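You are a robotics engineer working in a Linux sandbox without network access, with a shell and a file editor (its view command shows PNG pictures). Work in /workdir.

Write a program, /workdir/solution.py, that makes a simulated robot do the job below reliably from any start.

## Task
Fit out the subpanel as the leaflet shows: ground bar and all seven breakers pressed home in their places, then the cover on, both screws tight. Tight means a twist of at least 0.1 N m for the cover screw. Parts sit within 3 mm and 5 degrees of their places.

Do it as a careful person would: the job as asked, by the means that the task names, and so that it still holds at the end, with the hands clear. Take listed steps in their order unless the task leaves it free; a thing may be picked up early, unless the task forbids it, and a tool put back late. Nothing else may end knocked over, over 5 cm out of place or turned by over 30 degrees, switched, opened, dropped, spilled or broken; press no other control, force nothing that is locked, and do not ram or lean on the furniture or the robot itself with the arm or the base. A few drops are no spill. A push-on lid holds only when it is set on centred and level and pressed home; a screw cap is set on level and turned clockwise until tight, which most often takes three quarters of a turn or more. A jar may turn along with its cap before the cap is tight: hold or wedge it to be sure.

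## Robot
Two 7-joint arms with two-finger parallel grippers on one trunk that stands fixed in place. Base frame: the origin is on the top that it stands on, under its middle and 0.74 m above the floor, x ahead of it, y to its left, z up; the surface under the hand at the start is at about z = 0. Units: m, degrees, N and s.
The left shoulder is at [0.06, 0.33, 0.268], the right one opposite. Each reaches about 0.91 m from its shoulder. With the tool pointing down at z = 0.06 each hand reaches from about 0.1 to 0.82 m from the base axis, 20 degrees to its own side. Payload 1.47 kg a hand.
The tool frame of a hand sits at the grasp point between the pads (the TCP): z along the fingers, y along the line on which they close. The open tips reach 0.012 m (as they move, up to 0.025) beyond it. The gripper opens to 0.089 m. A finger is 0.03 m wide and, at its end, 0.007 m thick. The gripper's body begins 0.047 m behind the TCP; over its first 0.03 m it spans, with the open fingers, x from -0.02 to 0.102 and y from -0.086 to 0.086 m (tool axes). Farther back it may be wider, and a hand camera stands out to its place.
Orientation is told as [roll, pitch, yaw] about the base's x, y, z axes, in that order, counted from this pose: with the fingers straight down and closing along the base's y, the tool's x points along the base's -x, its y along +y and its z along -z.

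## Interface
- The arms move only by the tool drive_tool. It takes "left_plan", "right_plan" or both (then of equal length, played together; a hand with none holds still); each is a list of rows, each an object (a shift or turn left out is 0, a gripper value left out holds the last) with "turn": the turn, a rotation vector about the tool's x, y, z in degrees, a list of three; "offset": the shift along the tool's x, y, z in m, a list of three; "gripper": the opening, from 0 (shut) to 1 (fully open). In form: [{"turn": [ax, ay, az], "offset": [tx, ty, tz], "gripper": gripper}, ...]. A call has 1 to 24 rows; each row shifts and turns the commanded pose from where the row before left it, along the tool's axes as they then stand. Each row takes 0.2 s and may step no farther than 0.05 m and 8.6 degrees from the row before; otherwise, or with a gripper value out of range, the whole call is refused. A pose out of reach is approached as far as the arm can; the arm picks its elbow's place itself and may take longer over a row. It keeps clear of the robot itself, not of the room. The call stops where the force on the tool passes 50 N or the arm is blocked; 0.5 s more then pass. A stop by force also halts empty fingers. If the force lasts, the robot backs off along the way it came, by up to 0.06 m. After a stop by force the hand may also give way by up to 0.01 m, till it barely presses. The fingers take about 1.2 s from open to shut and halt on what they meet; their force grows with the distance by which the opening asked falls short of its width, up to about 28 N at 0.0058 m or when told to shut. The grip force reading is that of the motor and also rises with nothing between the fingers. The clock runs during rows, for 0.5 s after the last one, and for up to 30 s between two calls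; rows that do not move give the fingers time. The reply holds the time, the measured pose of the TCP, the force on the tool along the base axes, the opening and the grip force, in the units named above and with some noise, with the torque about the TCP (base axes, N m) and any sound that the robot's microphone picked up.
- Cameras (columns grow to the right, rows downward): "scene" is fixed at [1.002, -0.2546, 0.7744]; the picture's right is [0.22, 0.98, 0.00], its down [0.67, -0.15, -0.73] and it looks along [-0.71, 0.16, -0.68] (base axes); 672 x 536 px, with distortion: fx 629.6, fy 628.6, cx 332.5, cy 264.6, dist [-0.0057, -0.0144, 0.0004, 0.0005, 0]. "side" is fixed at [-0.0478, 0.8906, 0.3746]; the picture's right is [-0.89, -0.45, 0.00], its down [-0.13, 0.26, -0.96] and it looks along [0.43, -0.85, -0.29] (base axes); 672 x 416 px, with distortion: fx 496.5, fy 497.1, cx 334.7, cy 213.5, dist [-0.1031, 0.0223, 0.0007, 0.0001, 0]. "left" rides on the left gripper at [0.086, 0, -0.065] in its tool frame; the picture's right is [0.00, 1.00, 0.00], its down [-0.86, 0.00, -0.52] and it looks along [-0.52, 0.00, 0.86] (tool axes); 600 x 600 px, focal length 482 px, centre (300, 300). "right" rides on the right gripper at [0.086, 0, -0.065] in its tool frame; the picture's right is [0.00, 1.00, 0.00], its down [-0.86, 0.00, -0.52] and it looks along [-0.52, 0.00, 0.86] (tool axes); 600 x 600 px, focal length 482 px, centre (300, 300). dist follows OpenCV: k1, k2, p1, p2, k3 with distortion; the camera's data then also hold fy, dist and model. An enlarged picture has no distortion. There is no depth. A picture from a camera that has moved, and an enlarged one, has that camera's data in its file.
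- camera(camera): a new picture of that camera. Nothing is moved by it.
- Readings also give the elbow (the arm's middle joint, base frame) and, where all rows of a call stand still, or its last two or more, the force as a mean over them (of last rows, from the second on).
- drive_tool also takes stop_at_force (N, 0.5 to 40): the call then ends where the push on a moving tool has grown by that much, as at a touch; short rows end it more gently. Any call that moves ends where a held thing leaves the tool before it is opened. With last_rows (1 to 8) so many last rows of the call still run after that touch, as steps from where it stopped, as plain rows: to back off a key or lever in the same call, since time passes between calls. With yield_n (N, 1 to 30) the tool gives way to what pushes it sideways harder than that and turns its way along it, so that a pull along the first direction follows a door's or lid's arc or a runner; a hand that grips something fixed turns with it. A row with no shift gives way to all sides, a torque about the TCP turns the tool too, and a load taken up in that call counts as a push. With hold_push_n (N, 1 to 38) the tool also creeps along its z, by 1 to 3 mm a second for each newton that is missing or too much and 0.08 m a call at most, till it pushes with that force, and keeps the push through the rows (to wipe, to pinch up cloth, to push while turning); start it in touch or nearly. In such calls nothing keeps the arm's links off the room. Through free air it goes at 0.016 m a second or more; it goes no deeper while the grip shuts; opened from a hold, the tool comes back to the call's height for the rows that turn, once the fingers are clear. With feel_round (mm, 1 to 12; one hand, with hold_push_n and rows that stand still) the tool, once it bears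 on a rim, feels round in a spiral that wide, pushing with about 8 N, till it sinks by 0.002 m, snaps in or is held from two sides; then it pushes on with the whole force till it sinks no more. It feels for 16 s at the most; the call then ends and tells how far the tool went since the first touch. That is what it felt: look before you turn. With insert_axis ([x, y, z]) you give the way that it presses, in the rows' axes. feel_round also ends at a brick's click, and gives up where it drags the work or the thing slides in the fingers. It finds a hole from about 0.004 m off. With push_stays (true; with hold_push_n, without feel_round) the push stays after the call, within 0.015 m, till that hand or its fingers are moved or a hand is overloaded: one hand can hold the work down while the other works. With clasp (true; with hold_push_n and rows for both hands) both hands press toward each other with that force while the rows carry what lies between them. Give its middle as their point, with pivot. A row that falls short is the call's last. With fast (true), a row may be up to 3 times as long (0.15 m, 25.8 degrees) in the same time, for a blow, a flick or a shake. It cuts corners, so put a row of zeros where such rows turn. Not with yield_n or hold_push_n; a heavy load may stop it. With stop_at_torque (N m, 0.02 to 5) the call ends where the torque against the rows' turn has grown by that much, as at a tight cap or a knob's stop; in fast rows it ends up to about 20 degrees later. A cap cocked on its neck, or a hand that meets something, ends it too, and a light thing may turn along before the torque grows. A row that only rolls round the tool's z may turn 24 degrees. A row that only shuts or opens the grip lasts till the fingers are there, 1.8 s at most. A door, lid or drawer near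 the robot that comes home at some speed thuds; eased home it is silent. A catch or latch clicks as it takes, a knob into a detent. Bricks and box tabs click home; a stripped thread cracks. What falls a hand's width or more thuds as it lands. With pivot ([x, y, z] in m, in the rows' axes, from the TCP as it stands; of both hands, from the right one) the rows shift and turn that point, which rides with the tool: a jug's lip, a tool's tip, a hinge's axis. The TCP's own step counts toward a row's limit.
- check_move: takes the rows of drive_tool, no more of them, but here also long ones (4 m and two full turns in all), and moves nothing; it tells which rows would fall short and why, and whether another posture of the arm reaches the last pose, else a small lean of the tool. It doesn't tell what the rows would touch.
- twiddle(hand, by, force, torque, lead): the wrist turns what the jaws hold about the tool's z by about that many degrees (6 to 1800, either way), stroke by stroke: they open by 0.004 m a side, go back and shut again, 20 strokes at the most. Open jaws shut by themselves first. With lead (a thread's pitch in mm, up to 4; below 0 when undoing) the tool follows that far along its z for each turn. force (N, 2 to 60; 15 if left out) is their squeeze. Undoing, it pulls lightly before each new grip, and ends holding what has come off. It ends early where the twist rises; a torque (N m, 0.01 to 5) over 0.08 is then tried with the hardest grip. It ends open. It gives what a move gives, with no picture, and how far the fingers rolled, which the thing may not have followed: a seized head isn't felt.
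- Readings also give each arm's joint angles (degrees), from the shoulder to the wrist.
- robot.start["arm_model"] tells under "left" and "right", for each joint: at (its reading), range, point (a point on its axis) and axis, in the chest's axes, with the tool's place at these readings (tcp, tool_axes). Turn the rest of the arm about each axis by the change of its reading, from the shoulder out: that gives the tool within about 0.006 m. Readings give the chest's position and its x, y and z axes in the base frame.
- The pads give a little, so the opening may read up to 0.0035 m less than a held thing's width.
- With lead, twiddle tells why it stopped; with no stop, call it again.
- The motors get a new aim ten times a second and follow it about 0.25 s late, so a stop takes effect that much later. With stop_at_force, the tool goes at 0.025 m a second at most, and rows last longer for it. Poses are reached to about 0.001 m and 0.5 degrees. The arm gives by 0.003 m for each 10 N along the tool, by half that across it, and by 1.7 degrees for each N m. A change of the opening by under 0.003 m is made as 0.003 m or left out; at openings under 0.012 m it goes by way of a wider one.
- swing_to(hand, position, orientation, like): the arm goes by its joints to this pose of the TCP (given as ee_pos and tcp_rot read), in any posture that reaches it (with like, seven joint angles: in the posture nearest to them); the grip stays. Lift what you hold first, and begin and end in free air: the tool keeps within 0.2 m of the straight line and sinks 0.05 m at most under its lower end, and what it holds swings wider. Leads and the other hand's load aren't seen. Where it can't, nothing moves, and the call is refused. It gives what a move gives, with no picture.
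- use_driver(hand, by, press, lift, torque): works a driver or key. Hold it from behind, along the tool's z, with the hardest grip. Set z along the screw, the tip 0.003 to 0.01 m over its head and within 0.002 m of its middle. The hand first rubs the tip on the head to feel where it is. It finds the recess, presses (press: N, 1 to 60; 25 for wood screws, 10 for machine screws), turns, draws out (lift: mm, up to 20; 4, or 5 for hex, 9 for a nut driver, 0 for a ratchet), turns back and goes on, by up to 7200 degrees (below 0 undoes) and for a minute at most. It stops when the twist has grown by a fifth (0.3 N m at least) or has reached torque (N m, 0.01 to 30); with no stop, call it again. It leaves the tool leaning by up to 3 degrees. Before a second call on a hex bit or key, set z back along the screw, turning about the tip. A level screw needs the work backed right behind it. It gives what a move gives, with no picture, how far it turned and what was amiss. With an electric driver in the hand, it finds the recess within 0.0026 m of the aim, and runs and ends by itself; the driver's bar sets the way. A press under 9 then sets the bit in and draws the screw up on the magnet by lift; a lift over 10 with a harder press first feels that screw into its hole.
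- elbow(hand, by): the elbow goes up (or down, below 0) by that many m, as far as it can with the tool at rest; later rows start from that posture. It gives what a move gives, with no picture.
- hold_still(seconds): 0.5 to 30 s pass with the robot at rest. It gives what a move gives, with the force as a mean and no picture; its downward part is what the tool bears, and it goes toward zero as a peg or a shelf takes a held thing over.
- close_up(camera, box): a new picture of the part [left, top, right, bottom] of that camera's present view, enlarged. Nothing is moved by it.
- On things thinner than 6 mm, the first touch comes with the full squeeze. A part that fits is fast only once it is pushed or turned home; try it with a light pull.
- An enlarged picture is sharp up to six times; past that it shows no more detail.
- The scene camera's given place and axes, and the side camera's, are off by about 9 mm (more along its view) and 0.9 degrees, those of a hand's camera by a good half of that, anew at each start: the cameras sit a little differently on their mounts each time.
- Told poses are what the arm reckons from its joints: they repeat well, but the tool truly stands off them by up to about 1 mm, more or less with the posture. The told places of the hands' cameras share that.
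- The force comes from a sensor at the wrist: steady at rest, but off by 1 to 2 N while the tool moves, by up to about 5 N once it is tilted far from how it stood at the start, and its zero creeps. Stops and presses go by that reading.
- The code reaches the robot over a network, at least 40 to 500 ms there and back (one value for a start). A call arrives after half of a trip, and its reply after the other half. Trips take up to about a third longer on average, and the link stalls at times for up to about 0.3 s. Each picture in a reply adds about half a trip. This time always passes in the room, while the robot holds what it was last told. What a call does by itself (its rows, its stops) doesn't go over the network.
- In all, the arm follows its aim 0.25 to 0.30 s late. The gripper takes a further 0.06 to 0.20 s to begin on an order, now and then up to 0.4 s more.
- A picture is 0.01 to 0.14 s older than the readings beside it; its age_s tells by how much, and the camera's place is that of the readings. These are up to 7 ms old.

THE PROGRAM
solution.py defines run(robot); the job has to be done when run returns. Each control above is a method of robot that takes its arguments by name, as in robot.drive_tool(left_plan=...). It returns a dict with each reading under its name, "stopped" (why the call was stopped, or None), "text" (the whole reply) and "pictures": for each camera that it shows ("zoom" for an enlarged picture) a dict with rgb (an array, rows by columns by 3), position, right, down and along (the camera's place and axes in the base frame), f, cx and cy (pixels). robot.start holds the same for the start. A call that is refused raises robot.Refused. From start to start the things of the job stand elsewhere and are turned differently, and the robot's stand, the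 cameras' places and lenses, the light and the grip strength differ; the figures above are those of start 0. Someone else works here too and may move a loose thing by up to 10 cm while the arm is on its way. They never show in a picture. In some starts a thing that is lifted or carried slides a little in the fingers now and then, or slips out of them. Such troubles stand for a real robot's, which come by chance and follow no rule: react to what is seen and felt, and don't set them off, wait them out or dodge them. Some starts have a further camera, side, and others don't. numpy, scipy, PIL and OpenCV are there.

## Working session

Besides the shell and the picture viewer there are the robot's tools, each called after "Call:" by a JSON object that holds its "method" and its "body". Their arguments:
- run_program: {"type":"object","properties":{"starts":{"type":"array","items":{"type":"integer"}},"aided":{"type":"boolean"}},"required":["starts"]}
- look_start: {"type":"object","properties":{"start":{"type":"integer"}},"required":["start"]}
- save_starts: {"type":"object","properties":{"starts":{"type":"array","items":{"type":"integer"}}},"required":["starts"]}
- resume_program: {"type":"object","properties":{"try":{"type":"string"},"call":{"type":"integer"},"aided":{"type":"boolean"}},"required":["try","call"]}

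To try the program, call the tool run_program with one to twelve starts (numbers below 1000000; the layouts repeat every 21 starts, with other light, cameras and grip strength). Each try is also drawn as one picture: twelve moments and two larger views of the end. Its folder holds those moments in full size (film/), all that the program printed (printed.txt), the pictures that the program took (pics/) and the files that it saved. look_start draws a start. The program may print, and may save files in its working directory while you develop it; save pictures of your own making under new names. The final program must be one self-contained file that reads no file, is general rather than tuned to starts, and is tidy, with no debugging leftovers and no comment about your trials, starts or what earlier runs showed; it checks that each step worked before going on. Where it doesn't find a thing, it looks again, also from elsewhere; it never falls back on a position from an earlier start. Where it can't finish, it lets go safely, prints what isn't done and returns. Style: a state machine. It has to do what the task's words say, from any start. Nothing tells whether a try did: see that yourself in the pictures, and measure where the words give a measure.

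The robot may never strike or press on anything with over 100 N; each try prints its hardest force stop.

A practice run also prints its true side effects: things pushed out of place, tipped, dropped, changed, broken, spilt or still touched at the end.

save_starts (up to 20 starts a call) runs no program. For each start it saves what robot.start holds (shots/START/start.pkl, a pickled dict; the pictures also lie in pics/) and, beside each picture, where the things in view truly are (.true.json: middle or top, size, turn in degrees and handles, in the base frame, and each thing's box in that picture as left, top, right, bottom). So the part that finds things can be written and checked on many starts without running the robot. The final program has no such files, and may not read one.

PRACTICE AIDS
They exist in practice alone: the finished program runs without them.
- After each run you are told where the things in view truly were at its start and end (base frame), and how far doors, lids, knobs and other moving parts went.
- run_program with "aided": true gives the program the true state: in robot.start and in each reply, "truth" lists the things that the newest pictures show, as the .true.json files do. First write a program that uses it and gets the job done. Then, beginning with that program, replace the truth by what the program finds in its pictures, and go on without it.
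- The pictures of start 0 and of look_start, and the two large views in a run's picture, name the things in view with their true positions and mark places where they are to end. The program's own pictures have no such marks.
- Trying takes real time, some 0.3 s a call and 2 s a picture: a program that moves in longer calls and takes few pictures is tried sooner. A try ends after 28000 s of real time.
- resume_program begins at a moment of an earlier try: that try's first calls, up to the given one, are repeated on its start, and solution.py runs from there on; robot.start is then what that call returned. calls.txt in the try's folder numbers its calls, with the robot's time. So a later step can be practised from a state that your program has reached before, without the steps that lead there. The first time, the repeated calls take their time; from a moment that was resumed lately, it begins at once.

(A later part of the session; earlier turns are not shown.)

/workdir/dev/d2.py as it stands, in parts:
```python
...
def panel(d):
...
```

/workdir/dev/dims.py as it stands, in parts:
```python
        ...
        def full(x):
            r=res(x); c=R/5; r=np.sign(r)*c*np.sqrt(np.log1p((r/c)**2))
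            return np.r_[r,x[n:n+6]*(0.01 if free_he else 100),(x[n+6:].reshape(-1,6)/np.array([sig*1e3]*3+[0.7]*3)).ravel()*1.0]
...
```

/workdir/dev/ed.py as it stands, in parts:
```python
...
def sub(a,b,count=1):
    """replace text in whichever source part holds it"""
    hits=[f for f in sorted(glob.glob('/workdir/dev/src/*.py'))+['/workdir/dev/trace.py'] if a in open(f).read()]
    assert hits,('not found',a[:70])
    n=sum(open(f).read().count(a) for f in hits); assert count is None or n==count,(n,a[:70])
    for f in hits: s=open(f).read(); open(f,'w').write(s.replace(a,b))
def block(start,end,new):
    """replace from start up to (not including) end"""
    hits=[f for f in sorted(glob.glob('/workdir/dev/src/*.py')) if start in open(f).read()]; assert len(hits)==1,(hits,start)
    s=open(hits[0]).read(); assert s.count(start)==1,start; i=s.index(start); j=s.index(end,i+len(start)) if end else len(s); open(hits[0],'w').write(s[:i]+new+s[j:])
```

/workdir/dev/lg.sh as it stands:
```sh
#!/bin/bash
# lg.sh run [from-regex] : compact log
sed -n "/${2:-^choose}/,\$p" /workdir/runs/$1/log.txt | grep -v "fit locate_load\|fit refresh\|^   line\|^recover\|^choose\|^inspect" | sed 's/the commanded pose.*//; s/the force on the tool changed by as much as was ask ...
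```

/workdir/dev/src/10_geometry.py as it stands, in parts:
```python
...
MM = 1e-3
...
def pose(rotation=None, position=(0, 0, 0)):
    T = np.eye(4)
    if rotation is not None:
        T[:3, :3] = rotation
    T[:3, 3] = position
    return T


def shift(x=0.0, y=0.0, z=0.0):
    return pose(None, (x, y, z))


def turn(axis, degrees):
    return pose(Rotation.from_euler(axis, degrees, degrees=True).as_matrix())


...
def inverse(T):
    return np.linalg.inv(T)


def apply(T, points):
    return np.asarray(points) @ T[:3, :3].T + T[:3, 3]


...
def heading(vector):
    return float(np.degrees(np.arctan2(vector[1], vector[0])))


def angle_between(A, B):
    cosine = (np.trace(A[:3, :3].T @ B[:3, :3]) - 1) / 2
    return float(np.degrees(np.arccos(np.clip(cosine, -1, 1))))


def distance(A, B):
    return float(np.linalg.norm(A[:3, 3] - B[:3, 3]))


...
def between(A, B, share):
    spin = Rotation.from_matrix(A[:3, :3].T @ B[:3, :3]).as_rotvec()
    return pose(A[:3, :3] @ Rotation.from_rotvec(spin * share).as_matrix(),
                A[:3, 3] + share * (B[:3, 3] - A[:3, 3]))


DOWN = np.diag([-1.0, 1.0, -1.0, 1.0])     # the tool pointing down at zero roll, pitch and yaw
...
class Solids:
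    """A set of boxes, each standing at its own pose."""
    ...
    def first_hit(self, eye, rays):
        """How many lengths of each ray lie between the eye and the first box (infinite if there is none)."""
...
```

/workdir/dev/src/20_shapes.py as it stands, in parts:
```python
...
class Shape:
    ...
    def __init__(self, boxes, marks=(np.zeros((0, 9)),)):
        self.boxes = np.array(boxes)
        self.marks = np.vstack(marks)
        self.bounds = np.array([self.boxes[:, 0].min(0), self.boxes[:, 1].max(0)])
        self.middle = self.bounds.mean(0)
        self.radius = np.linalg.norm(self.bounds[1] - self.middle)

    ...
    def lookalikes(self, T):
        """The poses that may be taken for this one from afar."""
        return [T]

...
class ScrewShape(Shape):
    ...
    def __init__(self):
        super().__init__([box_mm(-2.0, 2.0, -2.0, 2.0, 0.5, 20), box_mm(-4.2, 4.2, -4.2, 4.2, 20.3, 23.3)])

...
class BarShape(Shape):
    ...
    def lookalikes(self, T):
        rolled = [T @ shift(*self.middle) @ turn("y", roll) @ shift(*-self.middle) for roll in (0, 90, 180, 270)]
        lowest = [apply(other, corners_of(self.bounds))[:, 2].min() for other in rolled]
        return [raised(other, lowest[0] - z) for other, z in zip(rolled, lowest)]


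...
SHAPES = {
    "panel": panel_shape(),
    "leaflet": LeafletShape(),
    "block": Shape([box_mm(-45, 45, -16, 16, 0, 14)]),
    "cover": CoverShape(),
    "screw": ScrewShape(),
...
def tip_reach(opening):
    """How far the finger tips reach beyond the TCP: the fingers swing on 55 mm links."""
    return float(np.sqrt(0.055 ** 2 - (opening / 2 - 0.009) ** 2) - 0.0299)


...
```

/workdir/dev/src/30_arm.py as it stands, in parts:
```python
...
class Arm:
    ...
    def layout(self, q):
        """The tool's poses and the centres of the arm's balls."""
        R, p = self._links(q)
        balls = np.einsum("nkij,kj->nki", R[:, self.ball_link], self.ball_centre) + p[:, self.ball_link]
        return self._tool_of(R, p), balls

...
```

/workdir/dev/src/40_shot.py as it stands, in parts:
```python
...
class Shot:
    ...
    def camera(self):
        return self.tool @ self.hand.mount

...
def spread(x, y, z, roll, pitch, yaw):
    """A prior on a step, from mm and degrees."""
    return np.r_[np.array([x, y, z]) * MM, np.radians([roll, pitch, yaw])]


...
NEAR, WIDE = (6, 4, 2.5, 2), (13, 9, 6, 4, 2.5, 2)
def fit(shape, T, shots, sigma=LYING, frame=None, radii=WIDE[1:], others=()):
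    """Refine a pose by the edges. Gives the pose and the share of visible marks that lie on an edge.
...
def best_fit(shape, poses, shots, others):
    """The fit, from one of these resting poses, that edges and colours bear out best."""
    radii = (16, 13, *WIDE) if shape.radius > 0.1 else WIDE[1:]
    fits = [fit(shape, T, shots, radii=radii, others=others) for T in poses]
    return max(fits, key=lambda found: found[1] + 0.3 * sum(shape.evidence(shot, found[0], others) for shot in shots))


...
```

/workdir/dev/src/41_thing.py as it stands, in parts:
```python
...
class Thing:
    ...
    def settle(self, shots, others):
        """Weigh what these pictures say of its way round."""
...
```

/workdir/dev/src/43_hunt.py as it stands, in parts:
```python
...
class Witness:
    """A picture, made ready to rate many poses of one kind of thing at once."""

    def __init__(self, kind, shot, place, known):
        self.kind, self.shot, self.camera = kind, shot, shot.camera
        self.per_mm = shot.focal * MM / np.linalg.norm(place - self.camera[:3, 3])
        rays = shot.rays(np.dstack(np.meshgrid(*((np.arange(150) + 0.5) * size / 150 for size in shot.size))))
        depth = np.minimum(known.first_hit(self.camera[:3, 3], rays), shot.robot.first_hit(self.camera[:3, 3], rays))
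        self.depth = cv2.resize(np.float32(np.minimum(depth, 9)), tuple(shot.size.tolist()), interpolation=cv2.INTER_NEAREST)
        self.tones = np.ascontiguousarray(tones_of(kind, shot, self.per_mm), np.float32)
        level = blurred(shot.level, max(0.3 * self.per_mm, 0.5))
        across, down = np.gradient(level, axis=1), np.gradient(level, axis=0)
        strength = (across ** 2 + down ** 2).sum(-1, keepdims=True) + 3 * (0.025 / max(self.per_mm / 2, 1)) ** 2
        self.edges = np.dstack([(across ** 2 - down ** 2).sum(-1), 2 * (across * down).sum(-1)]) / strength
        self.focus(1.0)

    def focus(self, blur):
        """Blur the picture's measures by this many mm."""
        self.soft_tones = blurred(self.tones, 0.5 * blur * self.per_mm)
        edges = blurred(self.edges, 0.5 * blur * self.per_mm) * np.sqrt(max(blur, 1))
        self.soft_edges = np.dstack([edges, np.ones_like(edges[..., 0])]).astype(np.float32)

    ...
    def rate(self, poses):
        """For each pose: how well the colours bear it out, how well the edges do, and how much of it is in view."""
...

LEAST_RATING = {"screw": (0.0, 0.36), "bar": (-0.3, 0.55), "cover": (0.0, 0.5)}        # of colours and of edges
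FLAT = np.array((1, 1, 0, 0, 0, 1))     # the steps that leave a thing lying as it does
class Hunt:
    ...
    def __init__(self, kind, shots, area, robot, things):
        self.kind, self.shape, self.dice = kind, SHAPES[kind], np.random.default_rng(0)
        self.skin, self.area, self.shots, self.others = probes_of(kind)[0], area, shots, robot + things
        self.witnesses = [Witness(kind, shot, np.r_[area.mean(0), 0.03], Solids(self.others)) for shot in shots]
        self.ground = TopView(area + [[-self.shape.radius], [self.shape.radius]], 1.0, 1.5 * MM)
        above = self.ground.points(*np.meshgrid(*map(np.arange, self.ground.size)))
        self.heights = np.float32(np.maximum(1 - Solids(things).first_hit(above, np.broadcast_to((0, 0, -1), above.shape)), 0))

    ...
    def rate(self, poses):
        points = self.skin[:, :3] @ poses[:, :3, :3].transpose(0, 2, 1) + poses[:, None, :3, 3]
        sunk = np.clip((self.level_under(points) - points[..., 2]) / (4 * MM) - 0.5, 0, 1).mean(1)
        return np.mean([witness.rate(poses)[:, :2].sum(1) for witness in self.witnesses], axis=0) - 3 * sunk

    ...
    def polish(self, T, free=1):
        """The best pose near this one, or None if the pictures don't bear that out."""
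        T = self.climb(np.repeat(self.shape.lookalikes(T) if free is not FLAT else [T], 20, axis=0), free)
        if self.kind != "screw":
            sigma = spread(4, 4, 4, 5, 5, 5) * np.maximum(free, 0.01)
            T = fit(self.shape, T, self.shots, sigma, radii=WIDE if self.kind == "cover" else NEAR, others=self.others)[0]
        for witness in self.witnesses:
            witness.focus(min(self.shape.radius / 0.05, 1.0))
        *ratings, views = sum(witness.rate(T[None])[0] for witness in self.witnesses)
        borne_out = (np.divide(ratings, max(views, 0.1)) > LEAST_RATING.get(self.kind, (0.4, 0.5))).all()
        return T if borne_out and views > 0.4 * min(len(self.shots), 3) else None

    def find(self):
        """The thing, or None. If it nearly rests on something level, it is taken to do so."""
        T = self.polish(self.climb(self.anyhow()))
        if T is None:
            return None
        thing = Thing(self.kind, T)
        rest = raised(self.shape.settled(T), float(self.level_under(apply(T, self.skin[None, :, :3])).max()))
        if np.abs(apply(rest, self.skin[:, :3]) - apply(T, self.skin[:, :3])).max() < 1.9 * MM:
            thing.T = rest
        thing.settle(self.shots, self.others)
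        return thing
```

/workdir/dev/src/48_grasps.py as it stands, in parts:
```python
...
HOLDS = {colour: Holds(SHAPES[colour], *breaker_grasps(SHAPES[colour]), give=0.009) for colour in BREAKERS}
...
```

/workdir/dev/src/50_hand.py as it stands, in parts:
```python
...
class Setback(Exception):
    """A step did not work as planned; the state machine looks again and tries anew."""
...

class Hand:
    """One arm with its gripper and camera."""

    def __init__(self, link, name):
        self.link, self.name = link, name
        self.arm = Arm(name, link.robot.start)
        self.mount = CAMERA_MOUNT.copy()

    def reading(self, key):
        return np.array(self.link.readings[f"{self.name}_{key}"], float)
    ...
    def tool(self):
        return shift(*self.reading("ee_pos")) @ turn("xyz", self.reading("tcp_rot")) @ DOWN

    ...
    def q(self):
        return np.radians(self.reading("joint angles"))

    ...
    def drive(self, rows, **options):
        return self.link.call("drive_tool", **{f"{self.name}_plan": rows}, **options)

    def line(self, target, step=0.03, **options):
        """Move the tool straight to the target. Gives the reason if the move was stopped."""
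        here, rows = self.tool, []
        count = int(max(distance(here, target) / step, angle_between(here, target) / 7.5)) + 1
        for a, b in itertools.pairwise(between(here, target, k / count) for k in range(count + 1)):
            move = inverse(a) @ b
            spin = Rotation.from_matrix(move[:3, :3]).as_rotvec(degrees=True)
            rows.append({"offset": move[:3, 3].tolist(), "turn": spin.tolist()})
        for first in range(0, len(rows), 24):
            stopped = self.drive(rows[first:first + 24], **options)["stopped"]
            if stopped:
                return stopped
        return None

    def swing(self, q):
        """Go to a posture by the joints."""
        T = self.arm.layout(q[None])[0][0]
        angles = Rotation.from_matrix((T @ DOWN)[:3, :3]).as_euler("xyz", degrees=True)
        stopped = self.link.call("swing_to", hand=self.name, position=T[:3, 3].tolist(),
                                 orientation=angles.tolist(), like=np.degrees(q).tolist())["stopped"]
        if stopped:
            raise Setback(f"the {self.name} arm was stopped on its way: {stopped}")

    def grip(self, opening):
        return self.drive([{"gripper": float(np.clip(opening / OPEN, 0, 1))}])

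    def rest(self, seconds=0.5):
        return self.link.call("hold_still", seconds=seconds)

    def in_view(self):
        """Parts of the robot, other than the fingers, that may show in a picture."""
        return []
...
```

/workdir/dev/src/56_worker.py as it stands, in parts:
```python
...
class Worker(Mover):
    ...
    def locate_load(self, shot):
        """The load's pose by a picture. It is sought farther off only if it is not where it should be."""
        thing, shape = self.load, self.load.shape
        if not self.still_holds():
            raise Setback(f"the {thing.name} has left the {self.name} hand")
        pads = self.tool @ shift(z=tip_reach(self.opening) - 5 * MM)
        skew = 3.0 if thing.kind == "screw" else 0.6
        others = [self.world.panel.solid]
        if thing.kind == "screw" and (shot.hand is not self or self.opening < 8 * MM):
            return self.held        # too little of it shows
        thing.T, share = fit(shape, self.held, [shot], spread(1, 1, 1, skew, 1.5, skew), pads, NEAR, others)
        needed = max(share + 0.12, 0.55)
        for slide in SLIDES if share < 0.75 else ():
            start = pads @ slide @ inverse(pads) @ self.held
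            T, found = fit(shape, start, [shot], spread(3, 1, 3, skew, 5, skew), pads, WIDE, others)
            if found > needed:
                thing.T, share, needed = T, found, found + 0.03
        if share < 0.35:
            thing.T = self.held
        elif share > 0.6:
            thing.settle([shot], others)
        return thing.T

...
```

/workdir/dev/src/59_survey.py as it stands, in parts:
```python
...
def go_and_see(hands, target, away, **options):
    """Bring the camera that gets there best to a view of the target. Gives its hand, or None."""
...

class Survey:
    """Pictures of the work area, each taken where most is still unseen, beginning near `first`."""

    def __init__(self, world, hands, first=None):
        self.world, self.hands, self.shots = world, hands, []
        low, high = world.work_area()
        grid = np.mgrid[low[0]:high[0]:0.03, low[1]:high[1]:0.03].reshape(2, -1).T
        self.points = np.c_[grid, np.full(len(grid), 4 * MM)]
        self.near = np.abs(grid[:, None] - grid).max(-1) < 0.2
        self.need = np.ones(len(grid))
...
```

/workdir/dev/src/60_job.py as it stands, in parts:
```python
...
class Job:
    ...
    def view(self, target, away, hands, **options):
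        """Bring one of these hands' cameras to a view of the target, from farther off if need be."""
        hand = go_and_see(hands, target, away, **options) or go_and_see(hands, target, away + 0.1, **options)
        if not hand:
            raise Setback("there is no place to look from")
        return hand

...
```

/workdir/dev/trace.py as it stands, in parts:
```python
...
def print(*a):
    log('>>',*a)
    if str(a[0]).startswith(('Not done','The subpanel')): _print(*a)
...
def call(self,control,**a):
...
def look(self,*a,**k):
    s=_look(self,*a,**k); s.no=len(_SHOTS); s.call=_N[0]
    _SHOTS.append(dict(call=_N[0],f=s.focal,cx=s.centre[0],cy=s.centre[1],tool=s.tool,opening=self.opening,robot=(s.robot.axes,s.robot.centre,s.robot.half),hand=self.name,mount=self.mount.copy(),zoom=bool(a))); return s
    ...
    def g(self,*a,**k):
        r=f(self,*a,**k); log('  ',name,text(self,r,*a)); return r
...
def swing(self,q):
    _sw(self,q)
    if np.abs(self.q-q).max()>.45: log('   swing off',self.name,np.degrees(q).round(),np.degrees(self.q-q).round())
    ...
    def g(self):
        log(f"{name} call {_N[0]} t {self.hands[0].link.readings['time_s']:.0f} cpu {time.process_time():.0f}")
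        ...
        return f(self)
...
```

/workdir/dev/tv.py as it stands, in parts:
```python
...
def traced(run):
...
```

```bash
cd /workdir/dev; cat s5.py; echo ------; cat h3.py; echo -----; sed -n 1,40p h2.py; echo ----; cat fake.py; echo ----; cat g2.py; echo; cat tv.py; cat snap.py; cat ed.py
```

```text
from tv import *
for r in ('026_start1','026_start4','026_start20','026_start27'):
    get,S,F=traced(r); done=set(); ref=None
    for c,k,T,T2,who in F:
        if k!='screw' or who!='locate_load' or c in done: continue
        done.add(c); s,_=get(c); sh=SHAPES['screw']; mid=apply(T,sh.middle)
        G=inverse(T)@s.tool; fin=abs(G[2,2])>.9
        if fin: T=s.tool@inverse(min((g.G for g in HOLDS['screw'].final),key=lambda g:angle_between(g,G))); mid=apply(T,sh.middle)
        w=Witness('screw',s,mid,Solids()); w.focus(.4); w.depth[:]=9
        ray=mid-s.camera[:3,3]; d=np.cross(s.tool[:3,1],ray); d/=np.linalg.norm(d); xs=np.arange(-7,7.1,.2)
        sc=np.array([w.rate(np.array([shift(*(d*x+s.tool[:3,1]*y)*MM)@T for x in xs]))[:,1] for y in np.arange(-1,1.1,.25)]).max(0)
        pk=[i for i in range(1,len(xs)-1) if sc[i]>=sc[i-1] and sc[i]>sc[i+1]]; pk=sorted(pk,key=lambda i:-sc[i])[:3]
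        print(r[9:],c,'final' if fin else 'pick ',' '.join(f'{xs[i]:+.1f}:{sc[i]:.2f}' for i in pk),'min',sc.min().round(2))
------
from h2 import *
def rating(H,T):
    for w in H.witnesses: w.focus(min(H.shape.radius/.05,1))
    *r,v=sum(w.rate(T[None])[0] for w in H.witnesses); return np.r_[np.divide(r,max(v,.1)),v].round(2)
for k in list(SHAPES): LEAST_RATING[k]=(-9,-9)
for tag,run,d,get in cases():
    if sys.argv[2:] and tag not in sys.argv[2:]: continue
    job=job_at(run,d['snap']); W=job.world; k=d['kind']; sh=SHAPES[k]; line=f'{tag} {k}'
    if sys.argv[1]=='pos':
      for mode in('near','far'):
        shots=[get(c)[0] for c in d[mode]][:3]; t0=time.time()
        H=W.hunt(k,shots,d['truth']+(.01 if mode=='near' else .05),.06 if mode=='near' else .16); th=H.find()
        line+=f" |{mode} "+(f"err {np.linalg.norm(th.middle-d['truth'])*1000:.1f} tilt {tilt_of(th.T):.1f} {rating(H,th.T)} {time.time()-t0:.0f}s" if th else 'None')
    else:
      for mode in('near','far'):
        shots=[get(c)[0] for c in d[mode]][:3]; line+=f' |{mode}'
        for kk in ('screw','bar','blue' if k!='blue' else 'red','cover'):
            if kk==k or (kk=='cover' and mode=='near'): continue
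            H=W.hunt(kk,shots,d['truth'] if mode=='near' else d['place'],.06 if mode=='near' else .16); th=H.find()
            line+=f" {kk} "+(f"{rating(H,th.T)}" if th else 'None')
    print(line,flush=True)
-----
from snap import *
import time
def cases():
    for r in (24,25,40,27):
        run=f'026_start{r}'; D=pickle.load(open(f'/workdir/runs/{run}/drops.pkl','rb')); get,S,F=traced(run)
        for i,d in enumerate(D): yield f'{r}.{i}',run,d,get
if __name__=='__main__':
  ims=[];labs=[]
  for tag,run,d,get in cases():
    if sys.argv[2:] and tag not in sys.argv[2:]: continue
    job=job_at(run,d['snap']); W=job.world; mode=sys.argv[1]
    shots=[get(c)[0] for c in d[mode]]; k=d['kind']; t0=time.time()
    area=(d['truth'][:2]+np.array([[-.05],[.07]])) if mode=='near' else d['place'][:2]+np.array([[-.17],[.17]])
    H=Hunt(k,shots,area,Solids(W.blockers())); P,sc=H.climb(H.anyhow(20000)); sh=SHAPES[k]
    err=[np.linalg.norm(apply(T,sh.middle)-d['truth'])*1000 for T in P]
    T,share=fit(sh,P[0],shots,spread(3,3,3,5,5,5),radii=NEAR,others=W.blockers())
    print(tag,k,'score',sc[[0,3,10,24]].round(2),'err',np.round(err)[[0,1,2,3,10,24]],'parts',np.mean([w.rate(P[:1])[0] for w in H.witnesses],0),'fit',round(share,2),round(np.linalg.norm(apply(T,sh.middle)-d['truth'])*1000,1),f'{time.time()-t0:.0f}s',flush=True)
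    s=shots[0]; im=overlay(s,[(sh,T)],2,.6); u=s.project(apply(T,sh.middle))*2; r=int(min(max(sh.radius*1.5*s.focal*2/distance(s.camera,T),60),590)); u=np.clip(u,r,1200-r).astype(int)
    ims.append(im[u[1]-r:u[1]+r,u[0]-r:u[0]+r]); labs.append(tag)
  sheet(ims,cols=4,size=380,items=labs)
----
from v6 import *
class FakeRobot:
    class Refused(Exception): pass
    def __init__(s,start): s.start=start
def rig(n):
    S,X,sv,W,area=setup(n); link=Link(FakeRobot(X['start'])); L=Mover(link,'left'); R=Mover(link,'right'); L.world=R.world=W; L.partner=R; R.partner=L
    hands=[h for h in(L,R) if np.linalg.norm(W.panel.middle[:2]-h.arm.shoulder[:2])<.66]
    first={}
    for t in X['truth'].values():
        if t['name']=='steel cover': W.loose.append(Thing('cover',SHAPES['cover'].resting('+z',*t['centre'][:2],t['yaw']+90)))
        if t['name']=='screw block': W.loose.append(Thing('block',SHAPES['block'].resting('+z',*t['centre'][:2],90)))
    close={}
    for s,(tag,tg) in zip(S,X['tags']):
        k={v:k for k,v in KN.items()}.get(tag) or {'ground bar':'bar','cover screw':'screw'}.get(tag)
        if k:
            f=search(k,[s],np.array(tg[:2])+[[-.04],[.04]],W.blockers())
            if f: W.loose+=f; close[f[0]]=s
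            else: print(n,'not found',tag,tg)
    for t in truths(X,'cover screw'):
        if not any(th.kind=='screw' and np.linalg.norm(th.middle-t['centre'])<.01 for th in W.loose):
            W.loose+=search('screw',sv,np.array(t['centre'][:2])+[[-.02],[.02]],W.blockers())
    return S,X,W,L,R,hands,close
----
from fake import *
ims=[];lab=[]
for n in map(int,sys.argv[1:]) if sys.argv[1:] else range(21):
    S,X,W,L,R,hands,close=rig(n); line=f'{n:2d}'; t0=time.process_time()
    cl={th:clutter_near(th.middle,s,W.blockers()) for th,s in close.items()}
    for step in STEPS:
        k=step.kind; res=[]; H=Handling(step,[L,R],hands)
        for th in [t for t in W.loose if t.kind==k]:
            ps=[p for h in hands for p in ways_to_pick(h,th,cl.get(th,[]),H)]; p=min(ps,key=lambda p:p.cost,default=None)
            res.append((p.cost if p else np.inf,th,p))
        if not res: line+=f' {k[:3]}:NONE'; continue
        c,th,p=min(res,key=lambda r:r[0])
        line+=f" {k[:2]}:{c:.1f}"+(f"{p.hand.name[0]}{p.grasp.width*1000:.0f}" if p else '')+(f"({th.middle[0]:.2f},{th.middle[1]:.2f} e={H.effort(p.hand,p.grasp) if p else 0:.1f})" if c>6 else '')
        if c>6 and th in close and k=='screw':
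            im=overlay(close[th],[(th.shape,th.T)],1); wire(im,close[th],np.eye(4),cl[th],1,(0,0,255))
            if p: wire(im,close[th],th.T@p.grasp.G,finger_boxes(p.grasp.opening)[:2],1)
            ims.append(im); lab.append(f'{n} {k} {c:.1f}')
        W.loose.remove(th)
    print(line,round(time.process_time()-t0,1),flush=True)
if ims: sheet(ims[:15],cols=5,size=380,items=lab)

"""tv.py run call [call..] : traced pictures with their fits"""
from lib import *
def traced(run):
    d=f'/workdir/runs/{run}'; S,F,tr=pickle.load(open(d+'/trace.pkl','rb')); out={}
    files=sorted(glob.glob(d+'/pics/*.png'),key=lambda f:int(os.path.basename(f).split('_')[0]))[-len(S):]
    def get(c):
        p=next(s for s in S if s['call']==c); h=FakeHand(p['hand']); h.mount=p['mount']
        f=files[[s['call'] for s in S].index(c)]; R=(p['tool']@CAMERA_MOUNT)[:3,:3]
        s=Shot(dict(p,rgb=cv2.imread(f)[:,:,::-1].copy(),right=R[:,0],down=R[:,1],along=R[:,2]),h,p['tool'][:3,3],p['opening']); s.robot.axes,s.robot.centre,s.robot.half=p['robot']; s.opening=p['opening']
        return s,[f for f in F if f[0]==c]
    return get,S,F
if __name__=='__main__':
    get,S,F=traced(sys.argv[1]); ims=[]; cs=[int(a) for a in sys.argv[2:] if a.isdigit()]; full='full' in sys.argv
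    for c in cs:
        s,fs=get(c); fs={f[1]:f for f in fs[::-1]}.values()
        sc=1200/s.size[0]; im=overlay(s,[] if 'raw' in sys.argv else [(SHAPES.get(k,SHAPES['panel']),T2) for _,k,T,T2,w in fs],sc,0.7)
        main=[f for f in fs if f[1]!='panel+' and f[1]!='panel']
        if main and not full:
            u=s.project(apply(main[0][3],corners_of(SHAPES[main[0][1]].bounds)))*sc; m=(u.min(0)+u.max(0))/2; r=int(min(max(np.ptp(u,axis=0).max()*.62,150),600)); m=np.clip(m,r,1200-r).astype(int); im=im[m[1]-r:m[1]+r,m[0]-r:m[0]+r]
        ims.append(im)
    n=len(cs); cols=min(n,3) if n<=6 else 4; sheet(ims,cols=cols,size={1:900,2:750,3:600,4:450}[cols],items=cs)
from tv import *
class FakeRobot:
    class Refused(Exception): pass
    def __init__(s,start): s.start=start
def job_at(run,c=None):
    d=f'/workdir/runs/{run}'; SN=pickle.load(open(d+'/snap.pkl','rb')); c=max(SN) if c is None else c
    job=Job(FakeRobot(pickle.load(open(d+'/start.pkl','rb'))))
    src=open('/workdir/dev/trace.py').read(); ns=dict(globals()); exec(src[src.index('def _restore'):src.index('_SNAP={}')],ns); ns['_restore'](job,SN[c][1])
    if 'readings' in SN[c][1]: job.hands[0].link.readings=SN[c][1]['readings']
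    return job
import glob
def sub(a,b,count=1):
    """replace text in whichever source part holds it"""
    hits=[f for f in sorted(glob.glob('/workdir/dev/src/*.py'))+['/workdir/dev/trace.py'] if a in open(f).read()]
    assert hits,('not found',a[:70])
    n=sum(open(f).read().count(a) for f in hits); assert count is None or n==count,(n,a[:70])
    for f in hits: s=open(f).read(); open(f,'w').write(s.replace(a,b))
def block(start,end,new):
    """replace from start up to (not including) end"""
    hits=[f for f in sorted(glob.glob('/workdir/dev/src/*.py')) if start in open(f).read()]; assert len(hits)==1,(hits,start)
    s=open(hits[0]).read(); assert s.count(start)==1,start; i=s.index(start); j=s.index(end,i+len(start)) if end else len(s); open(hits[0],'w').write(s[:i]+new+s[j:])
```

```bash
cd /workdir/dev; cat > s6.py <<'E'
from tv import *
for r in ('026_start1','026_start4','026_start20','026_start27'):
    get,S,F=traced(r); done=set(); ref=None
    for c,k,T,T2,who in F:
        if k!='screw' or who!='locate_load' or c in done: continue
        done.add(c); s,_=get(c); sh=SHAPES['screw']; mid=apply(T,sh.middle)
        G=inverse(T)@s.tool; fin=abs(G[2,2])>.9
        if fin: T=s.tool@inverse(min((g.G for g in HOLDS['screw'].final),key=lambda g:angle_between(g,G))); mid=apply(T,sh.middle)
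        w=Witness('screw',s,mid,Solids()); w.focus(.4); w.depth[:]=9
        ray=mid-s.camera[:3,3]; d=np.cross(s.tool[:3,1],ray); d/=np.linalg.norm(d); xs=np.arange(-7,7.1,.2); out=[]
        Fm=pose(s.tool[:3,:3],mid)
        for a in (-15,-9,-6,-3,0,3,6,9,15):
            Ta=Fm@turn('y',a)@inverse(Fm)@T
            sc=np.array([w.rate(np.array([shift(*(d*x+s.tool[:3,1]*y)*MM)@Ta for x in xs]))[:,1] for y in np.arange(-1,1.1,.25)]).max(0)
            out.append(f'{a}:{xs[sc.argmax()]:+.1f}/{sc.max():.2f}')
        print(r[9:],c,'final' if fin else 'pick ',' '.join(out))
E
python s6.py
```

```text
1 501 pick  -15:-1.4/0.53 -9:+0.2/0.59 -6:+0.2/0.63 -3:+0.2/0.68 0:+0.2/0.73 3:+0.2/0.70 6:+0.4/0.63 9:-0.4/0.66 15:-0.4/0.60
1 507 pick  -15:-1.4/0.49 -9:+0.0/0.56 -6:+0.0/0.59 -3:+0.0/0.63 0:-0.2/0.66 3:-0.4/0.65 6:-0.6/0.60 9:-0.6/0.59 15:-0.6/0.53
1 527 final -15:-0.8/0.45 -9:+0.2/0.44 -6:-1.4/0.45 -3:-1.0/0.52 0:-0.8/0.62 3:-0.4/0.61 6:+0.0/0.61 9:+0.4/0.57 15:+1.4/0.52
1 529 final -15:-2.2/0.48 -9:-1.2/0.48 -6:-0.6/0.51 -3:-1.0/0.58 0:-0.8/0.65 3:-0.4/0.59 6:+0.0/0.59 9:+0.2/0.52 15:-2.6/0.41
1 533 final -15:-2.2/0.45 -9:-1.2/0.46 -6:-0.6/0.51 -3:-1.0/0.56 0:-0.8/0.64 3:-0.4/0.58 6:+0.0/0.56 9:+0.4/0.54 15:+0.2/0.44
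1 561 pick  -15:+1.4/0.51 -9:-1.4/0.53 -6:-1.2/0.60 -3:-0.6/0.63 0:-0.4/0.66 3:-0.4/0.57 6:-1.0/0.51 9:+0.2/0.46 15:+0.2/0.44
1 566 pick  -15:+1.6/0.42 -9:-1.0/0.51 -6:-0.8/0.54 -3:-0.4/0.62 0:-0.2/0.61 3:-0.8/0.54 6:-0.8/0.52 9:+0.0/0.50 15:+0.4/0.48
1 586 final -15:+0.4/0.59 -9:+1.4/0.56 -6:+0.4/0.56 -3:+0.6/0.63 0:+0.4/0.64 3:+0.8/0.62 6:+1.4/0.61 9:+1.8/0.62 15:+2.2/0.54
1 589 final -15:-1.2/0.42 -9:+0.0/0.43 -6:+0.6/0.48 -3:+0.2/0.54 0:+0.4/0.63 3:+0.8/0.60 6:+1.2/0.57 9:+1.6/0.54 15:+1.8/0.42
1 593 final -15:+0.4/0.41 -9:+1.4/0.47 -6:+1.0/0.49 -3:+0.2/0.52 0:+0.4/0.63 3:+0.6/0.55 6:+1.2/0.57 9:+1.6/0.52 15:+2.6/0.48
1 595 final -15:+0.4/0.38 -9:+1.6/0.44 -6:+0.8/0.46 -3:+0.2/0.52 0:+0.4/0.59 3:+0.6/0.54 6:+1.2/0.54 9:+1.6/0.54 15:+2.4/0.41
4 617 pick  -15:-0.6/0.42 -9:+0.4/0.46 -6:+0.4/0.51 -3:+0.4/0.53 0:+0.4/0.53 3:-0.2/0.55 6:-0.2/0.57 9:-0.2/0.55 15:-0.8/0.48
4 623 pick  -15:+0.0/0.53 -9:-0.2/0.58 -6:-0.2/0.60 -3:+0.0/0.62 0:-0.2/0.64 3:-0.4/0.65 6:-0.6/0.66 9:-0.6/0.58 15:-0.6/0.54
4 639 final -15:+0.6/0.51 -9:-0.4/0.52 -6:+0.0/0.53 -3:+0.4/0.57 0:+0.6/0.68 3:+1.0/0.68 6:+1.4/0.62 9:+2.0/0.59 15:-1.0/0.53
4 642 final -15:+0.4/0.56 -9:+0.0/0.50 -6:+0.6/0.51 -3:+1.6/0.54 0:+0.8/0.58 3:+1.0/0.61 6:+1.4/0.56 9:+2.0/0.54 15:+2.8/0.52
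4 646 final -15:+0.6/0.53 -9:-0.2/0.49 -6:-0.6/0.47 -3:+1.4/0.49 0:+0.6/0.56 3:+1.0/0.53 6:+1.6/0.53 9:+2.0/0.46 15:+3.0/0.46
20 541 pick  -15:+0.0/0.52 -9:+0.0/0.56 -6:+0.2/0.57 -3:+0.2/0.60 0:+0.4/0.61 3:+0.4/0.63 6:-0.4/0.62 9:+0.0/0.58 15:-1.0/0.53
20 547 pick  -15:+0.0/0.49 -9:-0.2/0.57 -6:+0.0/0.60 -3:+0.0/0.64 0:+0.0/0.67 3:-0.2/0.66 6:-0.4/0.67 9:-0.4/0.67 15:-0.6/0.57
20 568 final -15:-1.4/0.37 -9:-0.2/0.47 -6:-2.2/0.46 -3:-1.6/0.54 0:-1.4/0.64 3:-1.2/0.64 6:-0.6/0.59 9:-0.2/0.56 15:+0.8/0.49
20 570 final -15:-3.0/0.47 -9:-0.4/0.50 -6:-0.8/0.47 -3:-1.6/0.50 0:-1.6/0.55 3:-1.2/0.54 6:-0.8/0.51 9:-0.4/0.46 15:+0.8/0.41
20 574 final -15:-1.4/0.45 -9:-0.4/0.49 -6:-0.8/0.46 -3:-1.6/0.49 0:-1.6/0.54 3:-1.2/0.53 6:-0.8/0.50 9:-0.6/0.45 15:+0.8/0.45
```

```bash
cd /workdir/runs; grep -h "REFUSED" 02[4-6]*/log.txt | cut -c1-420 | head -12; grep -c REFUSED 02[4-6]*/log.txt | tr '\n' ' '; grep -h "^>> Setback" 02[5-6]*/log.txt | sed 's/[0-9]\+/N/g' | sort | uniq -c | sort -rn | cut -c1-170; grep -rh "fall short" --include=*.txt . | head -3 | cut -c1-600
```

```text
   REFUSED 282 swing_to {'hand': 'right', 'position': [0.469, -0.001, 0.495], 'orientation': [14.36, 46.041, -124.053], 'like': [28.105, -21.466, 9.303, 116.64, 3.284, 36.839, -13.285]} swing_to was refused: it found no way there; nothing moved [28.0, -38.7, -31.2, 153.2, 7.7, 61.0, -61.2] [5.4, 41.3, 44.5, 104.3, 57.7, 50.0, 70.1]
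   REFUSED 560 swing_to {'hand': 'left', 'position': [0.278, 0.365, 0.166], 'orientation': [0.564, 2.409, -0.009], 'like': [-43.953, -57.297, 33.57, 164.123, 27.59, 72.528, 145.83]} swing_to was refused: it found no way there; nothing moved [-7.6, -2.4, 8.8, 157.1, 92.3, 97.0, -13.7] [13.3, -16.0, -4.6, 159.8, 94.9, 80.7, -3.3]
   REFUSED 564 swing_to {'hand': 'left', 'position': [0.278, 0.365, 0.166], 'orientation': [0.564, 2.409, -0.009], 'like': [-43.953, -57.297, 33.57, 164.123, 27.59, 72.528, 145.83]} swing_to was refused: it found no way there; nothing moved [-19.2, -27.9, 26.7, 151.1, 76.7, 87.4, 31.5] [-40.8, -29.2, -1.3, 122.5, -0.5, 86.7, -2.2]
   REFUSED 283 swing_to {'hand': 'left', 'position': [0.327, 0.168, 0.222], 'orientation': [38.751, -13.33, -175.936], 'like': [-10.903, -30.709, 13.098, 151.343, 48.045, 76.013, -11.023]} swing_to was refused: it found no way there; nothing moved [-17.1, 8.7, 4.5, 162.4, 81.9, 97.9, 101.9] [36.0, -21.9, 1.3, 150.9, 75.0, 44.8, 71.6]
   REFUSED 151 swing_to {'hand': 'left', 'position': [0.377, 0.102, 0.263], 'orientation': [23.722, 1.762, 175.154], 'like': [4.419, -25.684, 17.733, 138.585, 34.339, 61.843, 0.327]} swing_to was refused: it found no way there; nothing moved [3.1, 8.4, 3.1, 158.4, 90.4, 104.7, 113.4] [56.8, -52.8, -18.3, 160.9, 25.9, 39.5, -48.5]
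   REFUSED 153 swing_to {'hand': 'left', 'position': [0.372, 0.267, 0.208], 'orientation': [22.782, 32.51, 164.504], 'like': [-15.631, -46.2, 8.22, 166.273, 53.402, 52.833, -62.5]} swing_to was refused: it found no way there; nothing moved [3.1, 8.4, 3.1, 158.4, 90.4, 104.7, 113.4] [-41.1, -29.0, -1.1, 122.3, -0.3, 86.9, -2.0]
   REFUSED 155 swing_to {'hand': 'left', 'position': [0.345, 0.421, 0.167], 'orientation': [0.08, -0.161, 89.945], 'like': [-17.477, -30.057, 0.005, 155.34, -0.214, 54.749, -107.43]} swing_to was refused: it found no way there; nothing moved [0.5, -16.1, -8.2, 138.9, 86.1, 69.1, 81.9] [-41.1, -29.0, -1.1, 122.3, -0.4, 86.9, -2.0]
   REFUSED 157 swing_to {'hand': 'left', 'position': [0.345, 0.421, 0.167], 'orientation': [0.08, -0.161, 89.945], 'like': [-17.477, -30.057, 0.005, 155.34, -0.214, 54.749, -107.43]} swing_to was refused: it found no way there; nothing moved [-3.9, -19.2, -14.0, 139.4, 78.3, 76.6, 84.0] [-41.1, -29.0, -1.2, 122.3, -0.4, 86.9, -2.0]
   REFUSED 159 swing_to {'hand': 'left', 'position': [0.345, 0.421, 0.167], 'orientation': [0.08, -0.161, 89.945], 'like': [-17.477, -30.057, 0.005, 155.34, -0.214, 54.749, -107.43]} swing_to was refused: it found no way there; nothing moved [-13.2, -39.5, -25.8, 150.7, 66.1, 75.0, 21.7] [-41.1, -29.0, -1.1, 122.3, -0.4, 86.9, -2.0]
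   REFUSED 161 swing_to {'hand': 'left', 'position': [0.345, 0.42, 0.167], 'orientation': [0.215, -0.209, 90.106], 'like': [-17.386, -29.963, -0.004, 155.226, -0.324, 54.885, -107.123]} swing_to was refused: it found no way there; nothing moved [-13.2, -39.5, -25.8, 150.7, 66.1, 75.0, 21.7] [-41.1, -29.0, -1.1, 122.3, -0.4, 86.9, -2.0]
   REFUSED 240 swing_to {'hand': 'left', 'position': [0.354, 0.385, 0.19], 'orientation': [46.64, -5.228, -158.097], 'like': [-21.851, -19.636, -18.302, 149.808, 38.762, 73.366, -33.746]} swing_to was refused: it found no way there; nothing moved [-14.9, 11.5, 1.7, 155.9, 67.6, 116.4, 132.6] [73.9, -36.6, -21.1, 147.0, 28.0, 37.1, -19.7]
   REFUSED 679 swing_to {'hand': 'left', 'position': [0.169, 0.335, 0.09], 'orientation': [-0.0, 30.0, 56.156], 'like': [9.896, -59.184, -52.948, 175.531, -24.175, 78.447, -127.315]} swing_to was refused: it found no way there; nothing moved [11.3, -54.3, -47.5, 156.7, -27.5, 87.6, -71.0] [25.9, -30.6, -2.9, 159.7, 93.5, 61.0, -27.3]
024_start0/log.txt:1 024_start1/log.txt:2 024_start10/log.txt:0 024_start14/log.txt:0 024_start20/log.txt:0 024_start4/log.txt:1 025_start0/log.txt:0 026_start1/log.txt:0 026_start20/log.txt:0 026_start24/log.txt:0 026_start25/log.txt:0 026_start27/log.txt:6 026_start31/log.txt:0 026_start35/log.txt:0 026_start4/log.txt:6 026_start40/log.txt:1      15 >> Setback: the screw is not where it was seen.
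      5 >> Setback: the right camera could not be set by the panel.
      5 >> Setback: the panel is not in sight.
      3 >> Setback: the left hand was stopped: stopped in row N (left hand): the held thing left the tool; the commanded pose is now the measured one.
      3 >> Setback: the left arm was stopped on its way: stopped (left hand): the held thing left the tool; the commanded pose is now the measured one.
      2 >> Setback: there is no room to set the screw down.
      2 >> Setback: the yellow breaker is not where it was seen.
      2 >> Setback: the right arm was stopped on its way: stopped (right hand): the held thing left the tool; the commanded pose is now the measured one.
      2 >> Setback: the left arm finds no free way.
      2 >> Setback: the ground bar is not where it was seen.
      1 >> Setback: the screw has shifted in the left hand.
      1 >> Setback: the left hand was stopped: stopped in row N (left hand): the force on the tool changed by as much as was asked; the commanded pose now lies on the row
      1 >> Setback: the left hand has missed the ground bar and closed to N mm.
      1 >> Setback: the green breaker is not where it was seen.
      1 >> Setback: something is in the way of the left hand.
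0.03 left hand would fall short: row 10, 11, 12, 13, 14, 15 (row 10: joint 4 at its end (1 is at the shoulder); short by 0.01 m and 0.0 degrees; no clear posture reaches the last pose from here)
0.067 left hand would fall short: row 12, 13, 14, 15 (row 12: joint 2, 4 at its end (1 is at the shoulder); short by 0.011 m and 0.0 degrees; no clear posture reaches the last pose from here)
0.15 left hand would fall short: row 13, 14, 15 (row 13: the arm would meet the robot's body; short by 0.013 m and 0.0 degrees; no clear posture reaches the last pose from here)
```

```bash
cd /workdir/dev; cp -r src src_bak_ctx7; cat > e1.py <<'E'
from ed import *
# ---- hunt
sub('''    def __init__(self, kind, shot, place, known):
        self.kind, self.shot''','''    def __init__(self, kind, shot, place, *known):
        self.kind, self.shot''')
sub('''        depth = np.minimum(known.first_hit(self.camera[:3, 3], rays), shot.robot.first_hit(self.camera[:3, 3], rays))
        self.depth = cv2.resize(np.float32(np.minimum(depth, 9)), tuple(shot.size.tolist()), interpolation=cv2.INTER_NEAREST)''',
'''        depth = np.min([np.full((150, 150), 9), *(solids.first_hit(self.camera[:3, 3], rays) for solids in known)], axis=0)
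        self.depth = cv2.resize(np.float32(depth), tuple(shot.size.tolist()), interpolation=cv2.INTER_NEAREST)''')
sub('''np.r_[area.mean(0), 0.03], Solids(self.others)) for shot in shots]''','''np.r_[area.mean(0), 0.03], Solids(self.others), shot.robot) for shot in shots]''')
sub('''LEAST_RATING = {"screw": (0.0, 0.36),''','''def held_screw(shot, T):
    """The pose of a screw in the fingers. One picture doesn't tell its distance, so it is sought across the view."""
    middle = pose(shot.tool[:3, :3], apply(T, SHAPES["screw"].middle))
    witness = Witness("screw", shot, middle[:3, 3])
    witness.focus(0.4)
    across = np.cross((0, 1, 0), apply(inverse(middle), shot.camera[:3, 3]))
    across /= np.linalg.norm(across)
    slides, sides, tilts = np.mgrid[-7:7.1:0.2, -1:1.1:0.25, -12:13:4].reshape(3, -1)
    steps = np.tile(np.eye(4), (len(slides), 1, 1))
    steps[:, :3, :3] = Rotation.from_rotvec(np.outer(tilts, (0, 1, 0)), degrees=True).as_matrix()
    steps[:, :3, 3] = (np.outer(slides, across) + np.outer(sides, (0, 1, 0))) * MM
    poses = middle @ steps @ inverse(middle) @ T
    scores = witness.rate(poses)[:, 1] - 0.004 * np.abs(slides) - 0.01 * np.abs(tilts)
    return poses[scores.argmax()] if scores.max() > 0.42 else T


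LEAST_RATING = {"screw": (0.0, 0.36),''')
sub("LEAST_RATING.get(self.kind, (0.4, 0.5))","LEAST_RATING.get(self.kind, (0.48, 0.5))")
sub('''            thing.T = rest
        thing.settle(self.shots, self.others)''','''            thing.T = rest if self.kind == "screw" else best_fit(self.shape, self.shape.lookalikes(rest), self.shots, self.others)[0]
        thing.settle(self.shots, self.others)''')
# ---- worker
sub('''        pads = self.tool @ shift(z=tip_reach(self.opening) - 5 * MM)
        skew = 3.0 if thing.kind == "screw" else 0.6
        others = [self.world.panel.solid]
        if thing.kind == "screw" and (shot.hand is not self or self.opening < 8 * MM):
            return self.held        # too little of it shows
        thing.T, share = fit(shape, self.held, [shot], spread(1, 1, 1, skew, 1.5, skew), pads, NEAR, others)''',
'''        if thing.kind == "screw":       # too little of it shows, unless this hand has it by the head
            return held_screw(shot, self.held) if shot.hand is self and 8 * MM < self.opening < 13 * MM else self.held
        pads, others = self.tool @ shift(z=tip_reach(self.opening) - 5 * MM), [self.world.panel.solid]
        thing.T, share = fit(shape, self.held, [shot], spread(1, 1, 1, 0.6, 1.5, 0.6), pads, NEAR, others)''')
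sub("spread(3, 1, 3, skew, 5, skew)","spread(3, 1, 3, 0.6, 5, 0.6)")
# ---- glide
block("    def line(self, target","    def swing(self, q)",'''    def line(self, target, step=0.03, **options):
        """Move the tool straight to the target. Gives the reason if the move was stopped."""
        here = self.tool
        count = int(max(distance(here, target) / step, angle_between(here, target) / 7.5)) + 1
        rows = rows_through([between(here, target, k / count) for k in range(count + 1)])
        for first in range(0, len(rows), 24):
            stopped = self.drive(rows[first:first + 24], **options)["stopped"]
            if stopped:
                return stopped
        return None

''')
block("    def swing(self, q)","    def grip(self",'''    def swing(self, q):
        """Go to a posture by the joints or, if the robot refuses that, lead the tool along the same way."""
        T = self.arm.layout(q[None])[0][0]
        angles = Rotation.from_matrix((T @ DOWN)[:3, :3]).as_euler("xyz", degrees=True)
        try:
            stopped = self.link.call("swing_to", hand=self.name, position=T[:3, 3].tolist(),
                                     orientation=angles.tolist(), like=np.degrees(q).tolist())["stopped"]
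        except Refusal:
            count = min(int(np.abs(q - self.q).sum() / 0.12) + 1, 24)
            rows = rows_through([self.tool, *self.arm.layout(np.linspace(self.q, q, count + 1)[1:])[0]])
            if "fall short" in self.link.call("check_move", **{f"{self.name}_plan": rows})["text"]:
                raise
            stopped = self.drive(rows, stop_at_force=20.0)["stopped"]
        if stopped:
            raise Setback(f"the {self.name} arm was stopped on its way: {stopped}")

''')
sub('''class Hand:
    """One arm''','''def rows_through(poses):
    """The rows for drive_tool that lead from each of these poses to the next."""
    moves = [inverse(a) @ b for a, b in itertools.pairwise(poses)]
    return [{"offset": move[:3, 3].tolist(), "turn": Rotation.from_matrix(move[:3, :3]).as_rotvec(degrees=True).tolist()}
            for move in moves]


class Hand:
    """One arm''')
# ---- looking round
sub('''class Survey:
''','''def views_round(hands, target, away, span=None):
    """Up to three pictures of a place from well apart; with a `span`, enlarged to that width."""
    shots, yaws = [], np.arange(0, 360, 30)
    for slants, choice in [((25, 15, 35), None)] * 3 + [((0, -15, 45), yaws)]:
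        options = {"slants": slants, "yaws": yaws if choice is None else choice}
        hand = go_and_see(hands, target, away, **options) or go_and_see(hands, target, away + 0.1, **options)
        if hand:
            shots.append(hand.look(target, span) if span else hand.look())
            yaws = yaws[np.cos(np.radians(yaws + 90 - heading(hand.tool[:3, 1]))) < 0.3]
        if len(shots) == 3:
            break
    return shots


class Survey:
''')
E
python e1.py; grep -rh "check_move" ../runs/*/calls.txt | head -2 | cut -c1-300; grep -rh -B3 -A3 "fall short" --include=*.txt ../runs | head -20 | cut -c1-250;  grep -n "check_move" *.py | cut -c1-250 | head
```

```text
10 5.2 s check_move
2 2.3 s check_move
0.03 left hand would fall short: row 10, 11, 12, 13, 14, 15 (row 10: joint 4 at its end (1 is at the shoulder); short by 0.01 m and 0.0 degrees; no clear posture reaches the last pose from here)
0.067 left hand would fall short: row 12, 13, 14, 15 (row 12: joint 2, 4 at its end (1 is at the shoulder); short by 0.011 m and 0.0 degrees; no clear posture reaches the last pose from here)
0.15 left hand would fall short: row 13, 14, 15 (row 13: the arm would meet the robot's body; short by 0.013 m and 0.0 degrees; no clear posture reaches the last pose from here)
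0.3 None [0.3  0.33 0.12] [  1. -40.  -2. 170.  -1.  50. -89.]
0.26 None [0.26 0.33 0.12] [  1. -55.  -2. 176.  -2.  58. -89.]
0.22 None [0.22 0.33 0.12] [ 17. -77. -24. 181. -23.  75. -72.]
--
chest position: [-0.0001, -0.0, 0.2679]
chest axes: [[1.0, 0.0, 0.0], [0.0, 1.0, 0.0], [0.0, 0.0, 1.0]]
dict_keys(['stopped', 'text', 'time_s', 'left_ee_pos', 'left_tcp_rot', 'left_wrist_force', 'left_torque', 'left_opening', 'left_gripper_force', 'left_joint angles', 'left_elbow', 'right_ee_pos', 'right_tcp_rot', 'right_wrist_force', 'right_torque', '
right hand would fall short: row 2 (row 2: the arm is stretched; short by 0.551 m and 0.0 degrees; no clear posture reaches the last pose from here)
dict_keys(['stopped', 'text', 'right hand would fall short', 'truth', 'pictures'])
e1.py:67:            if "fall short" in self.link.call("check_move", **{f"{self.name}_plan": rows})["text"]:
t_reach.py:9:        r=link.call('check_move',left_plan=rows); print(z,r['text'][:600])
```

```bash
cd /workdir/runs; grep -l "no room to set" 02[5-6]*/log.txt; ../dev/lg.sh 026_start4 | grep -B14 -A3 "no room" | head -60
```

```text
026_start1/log.txt
```

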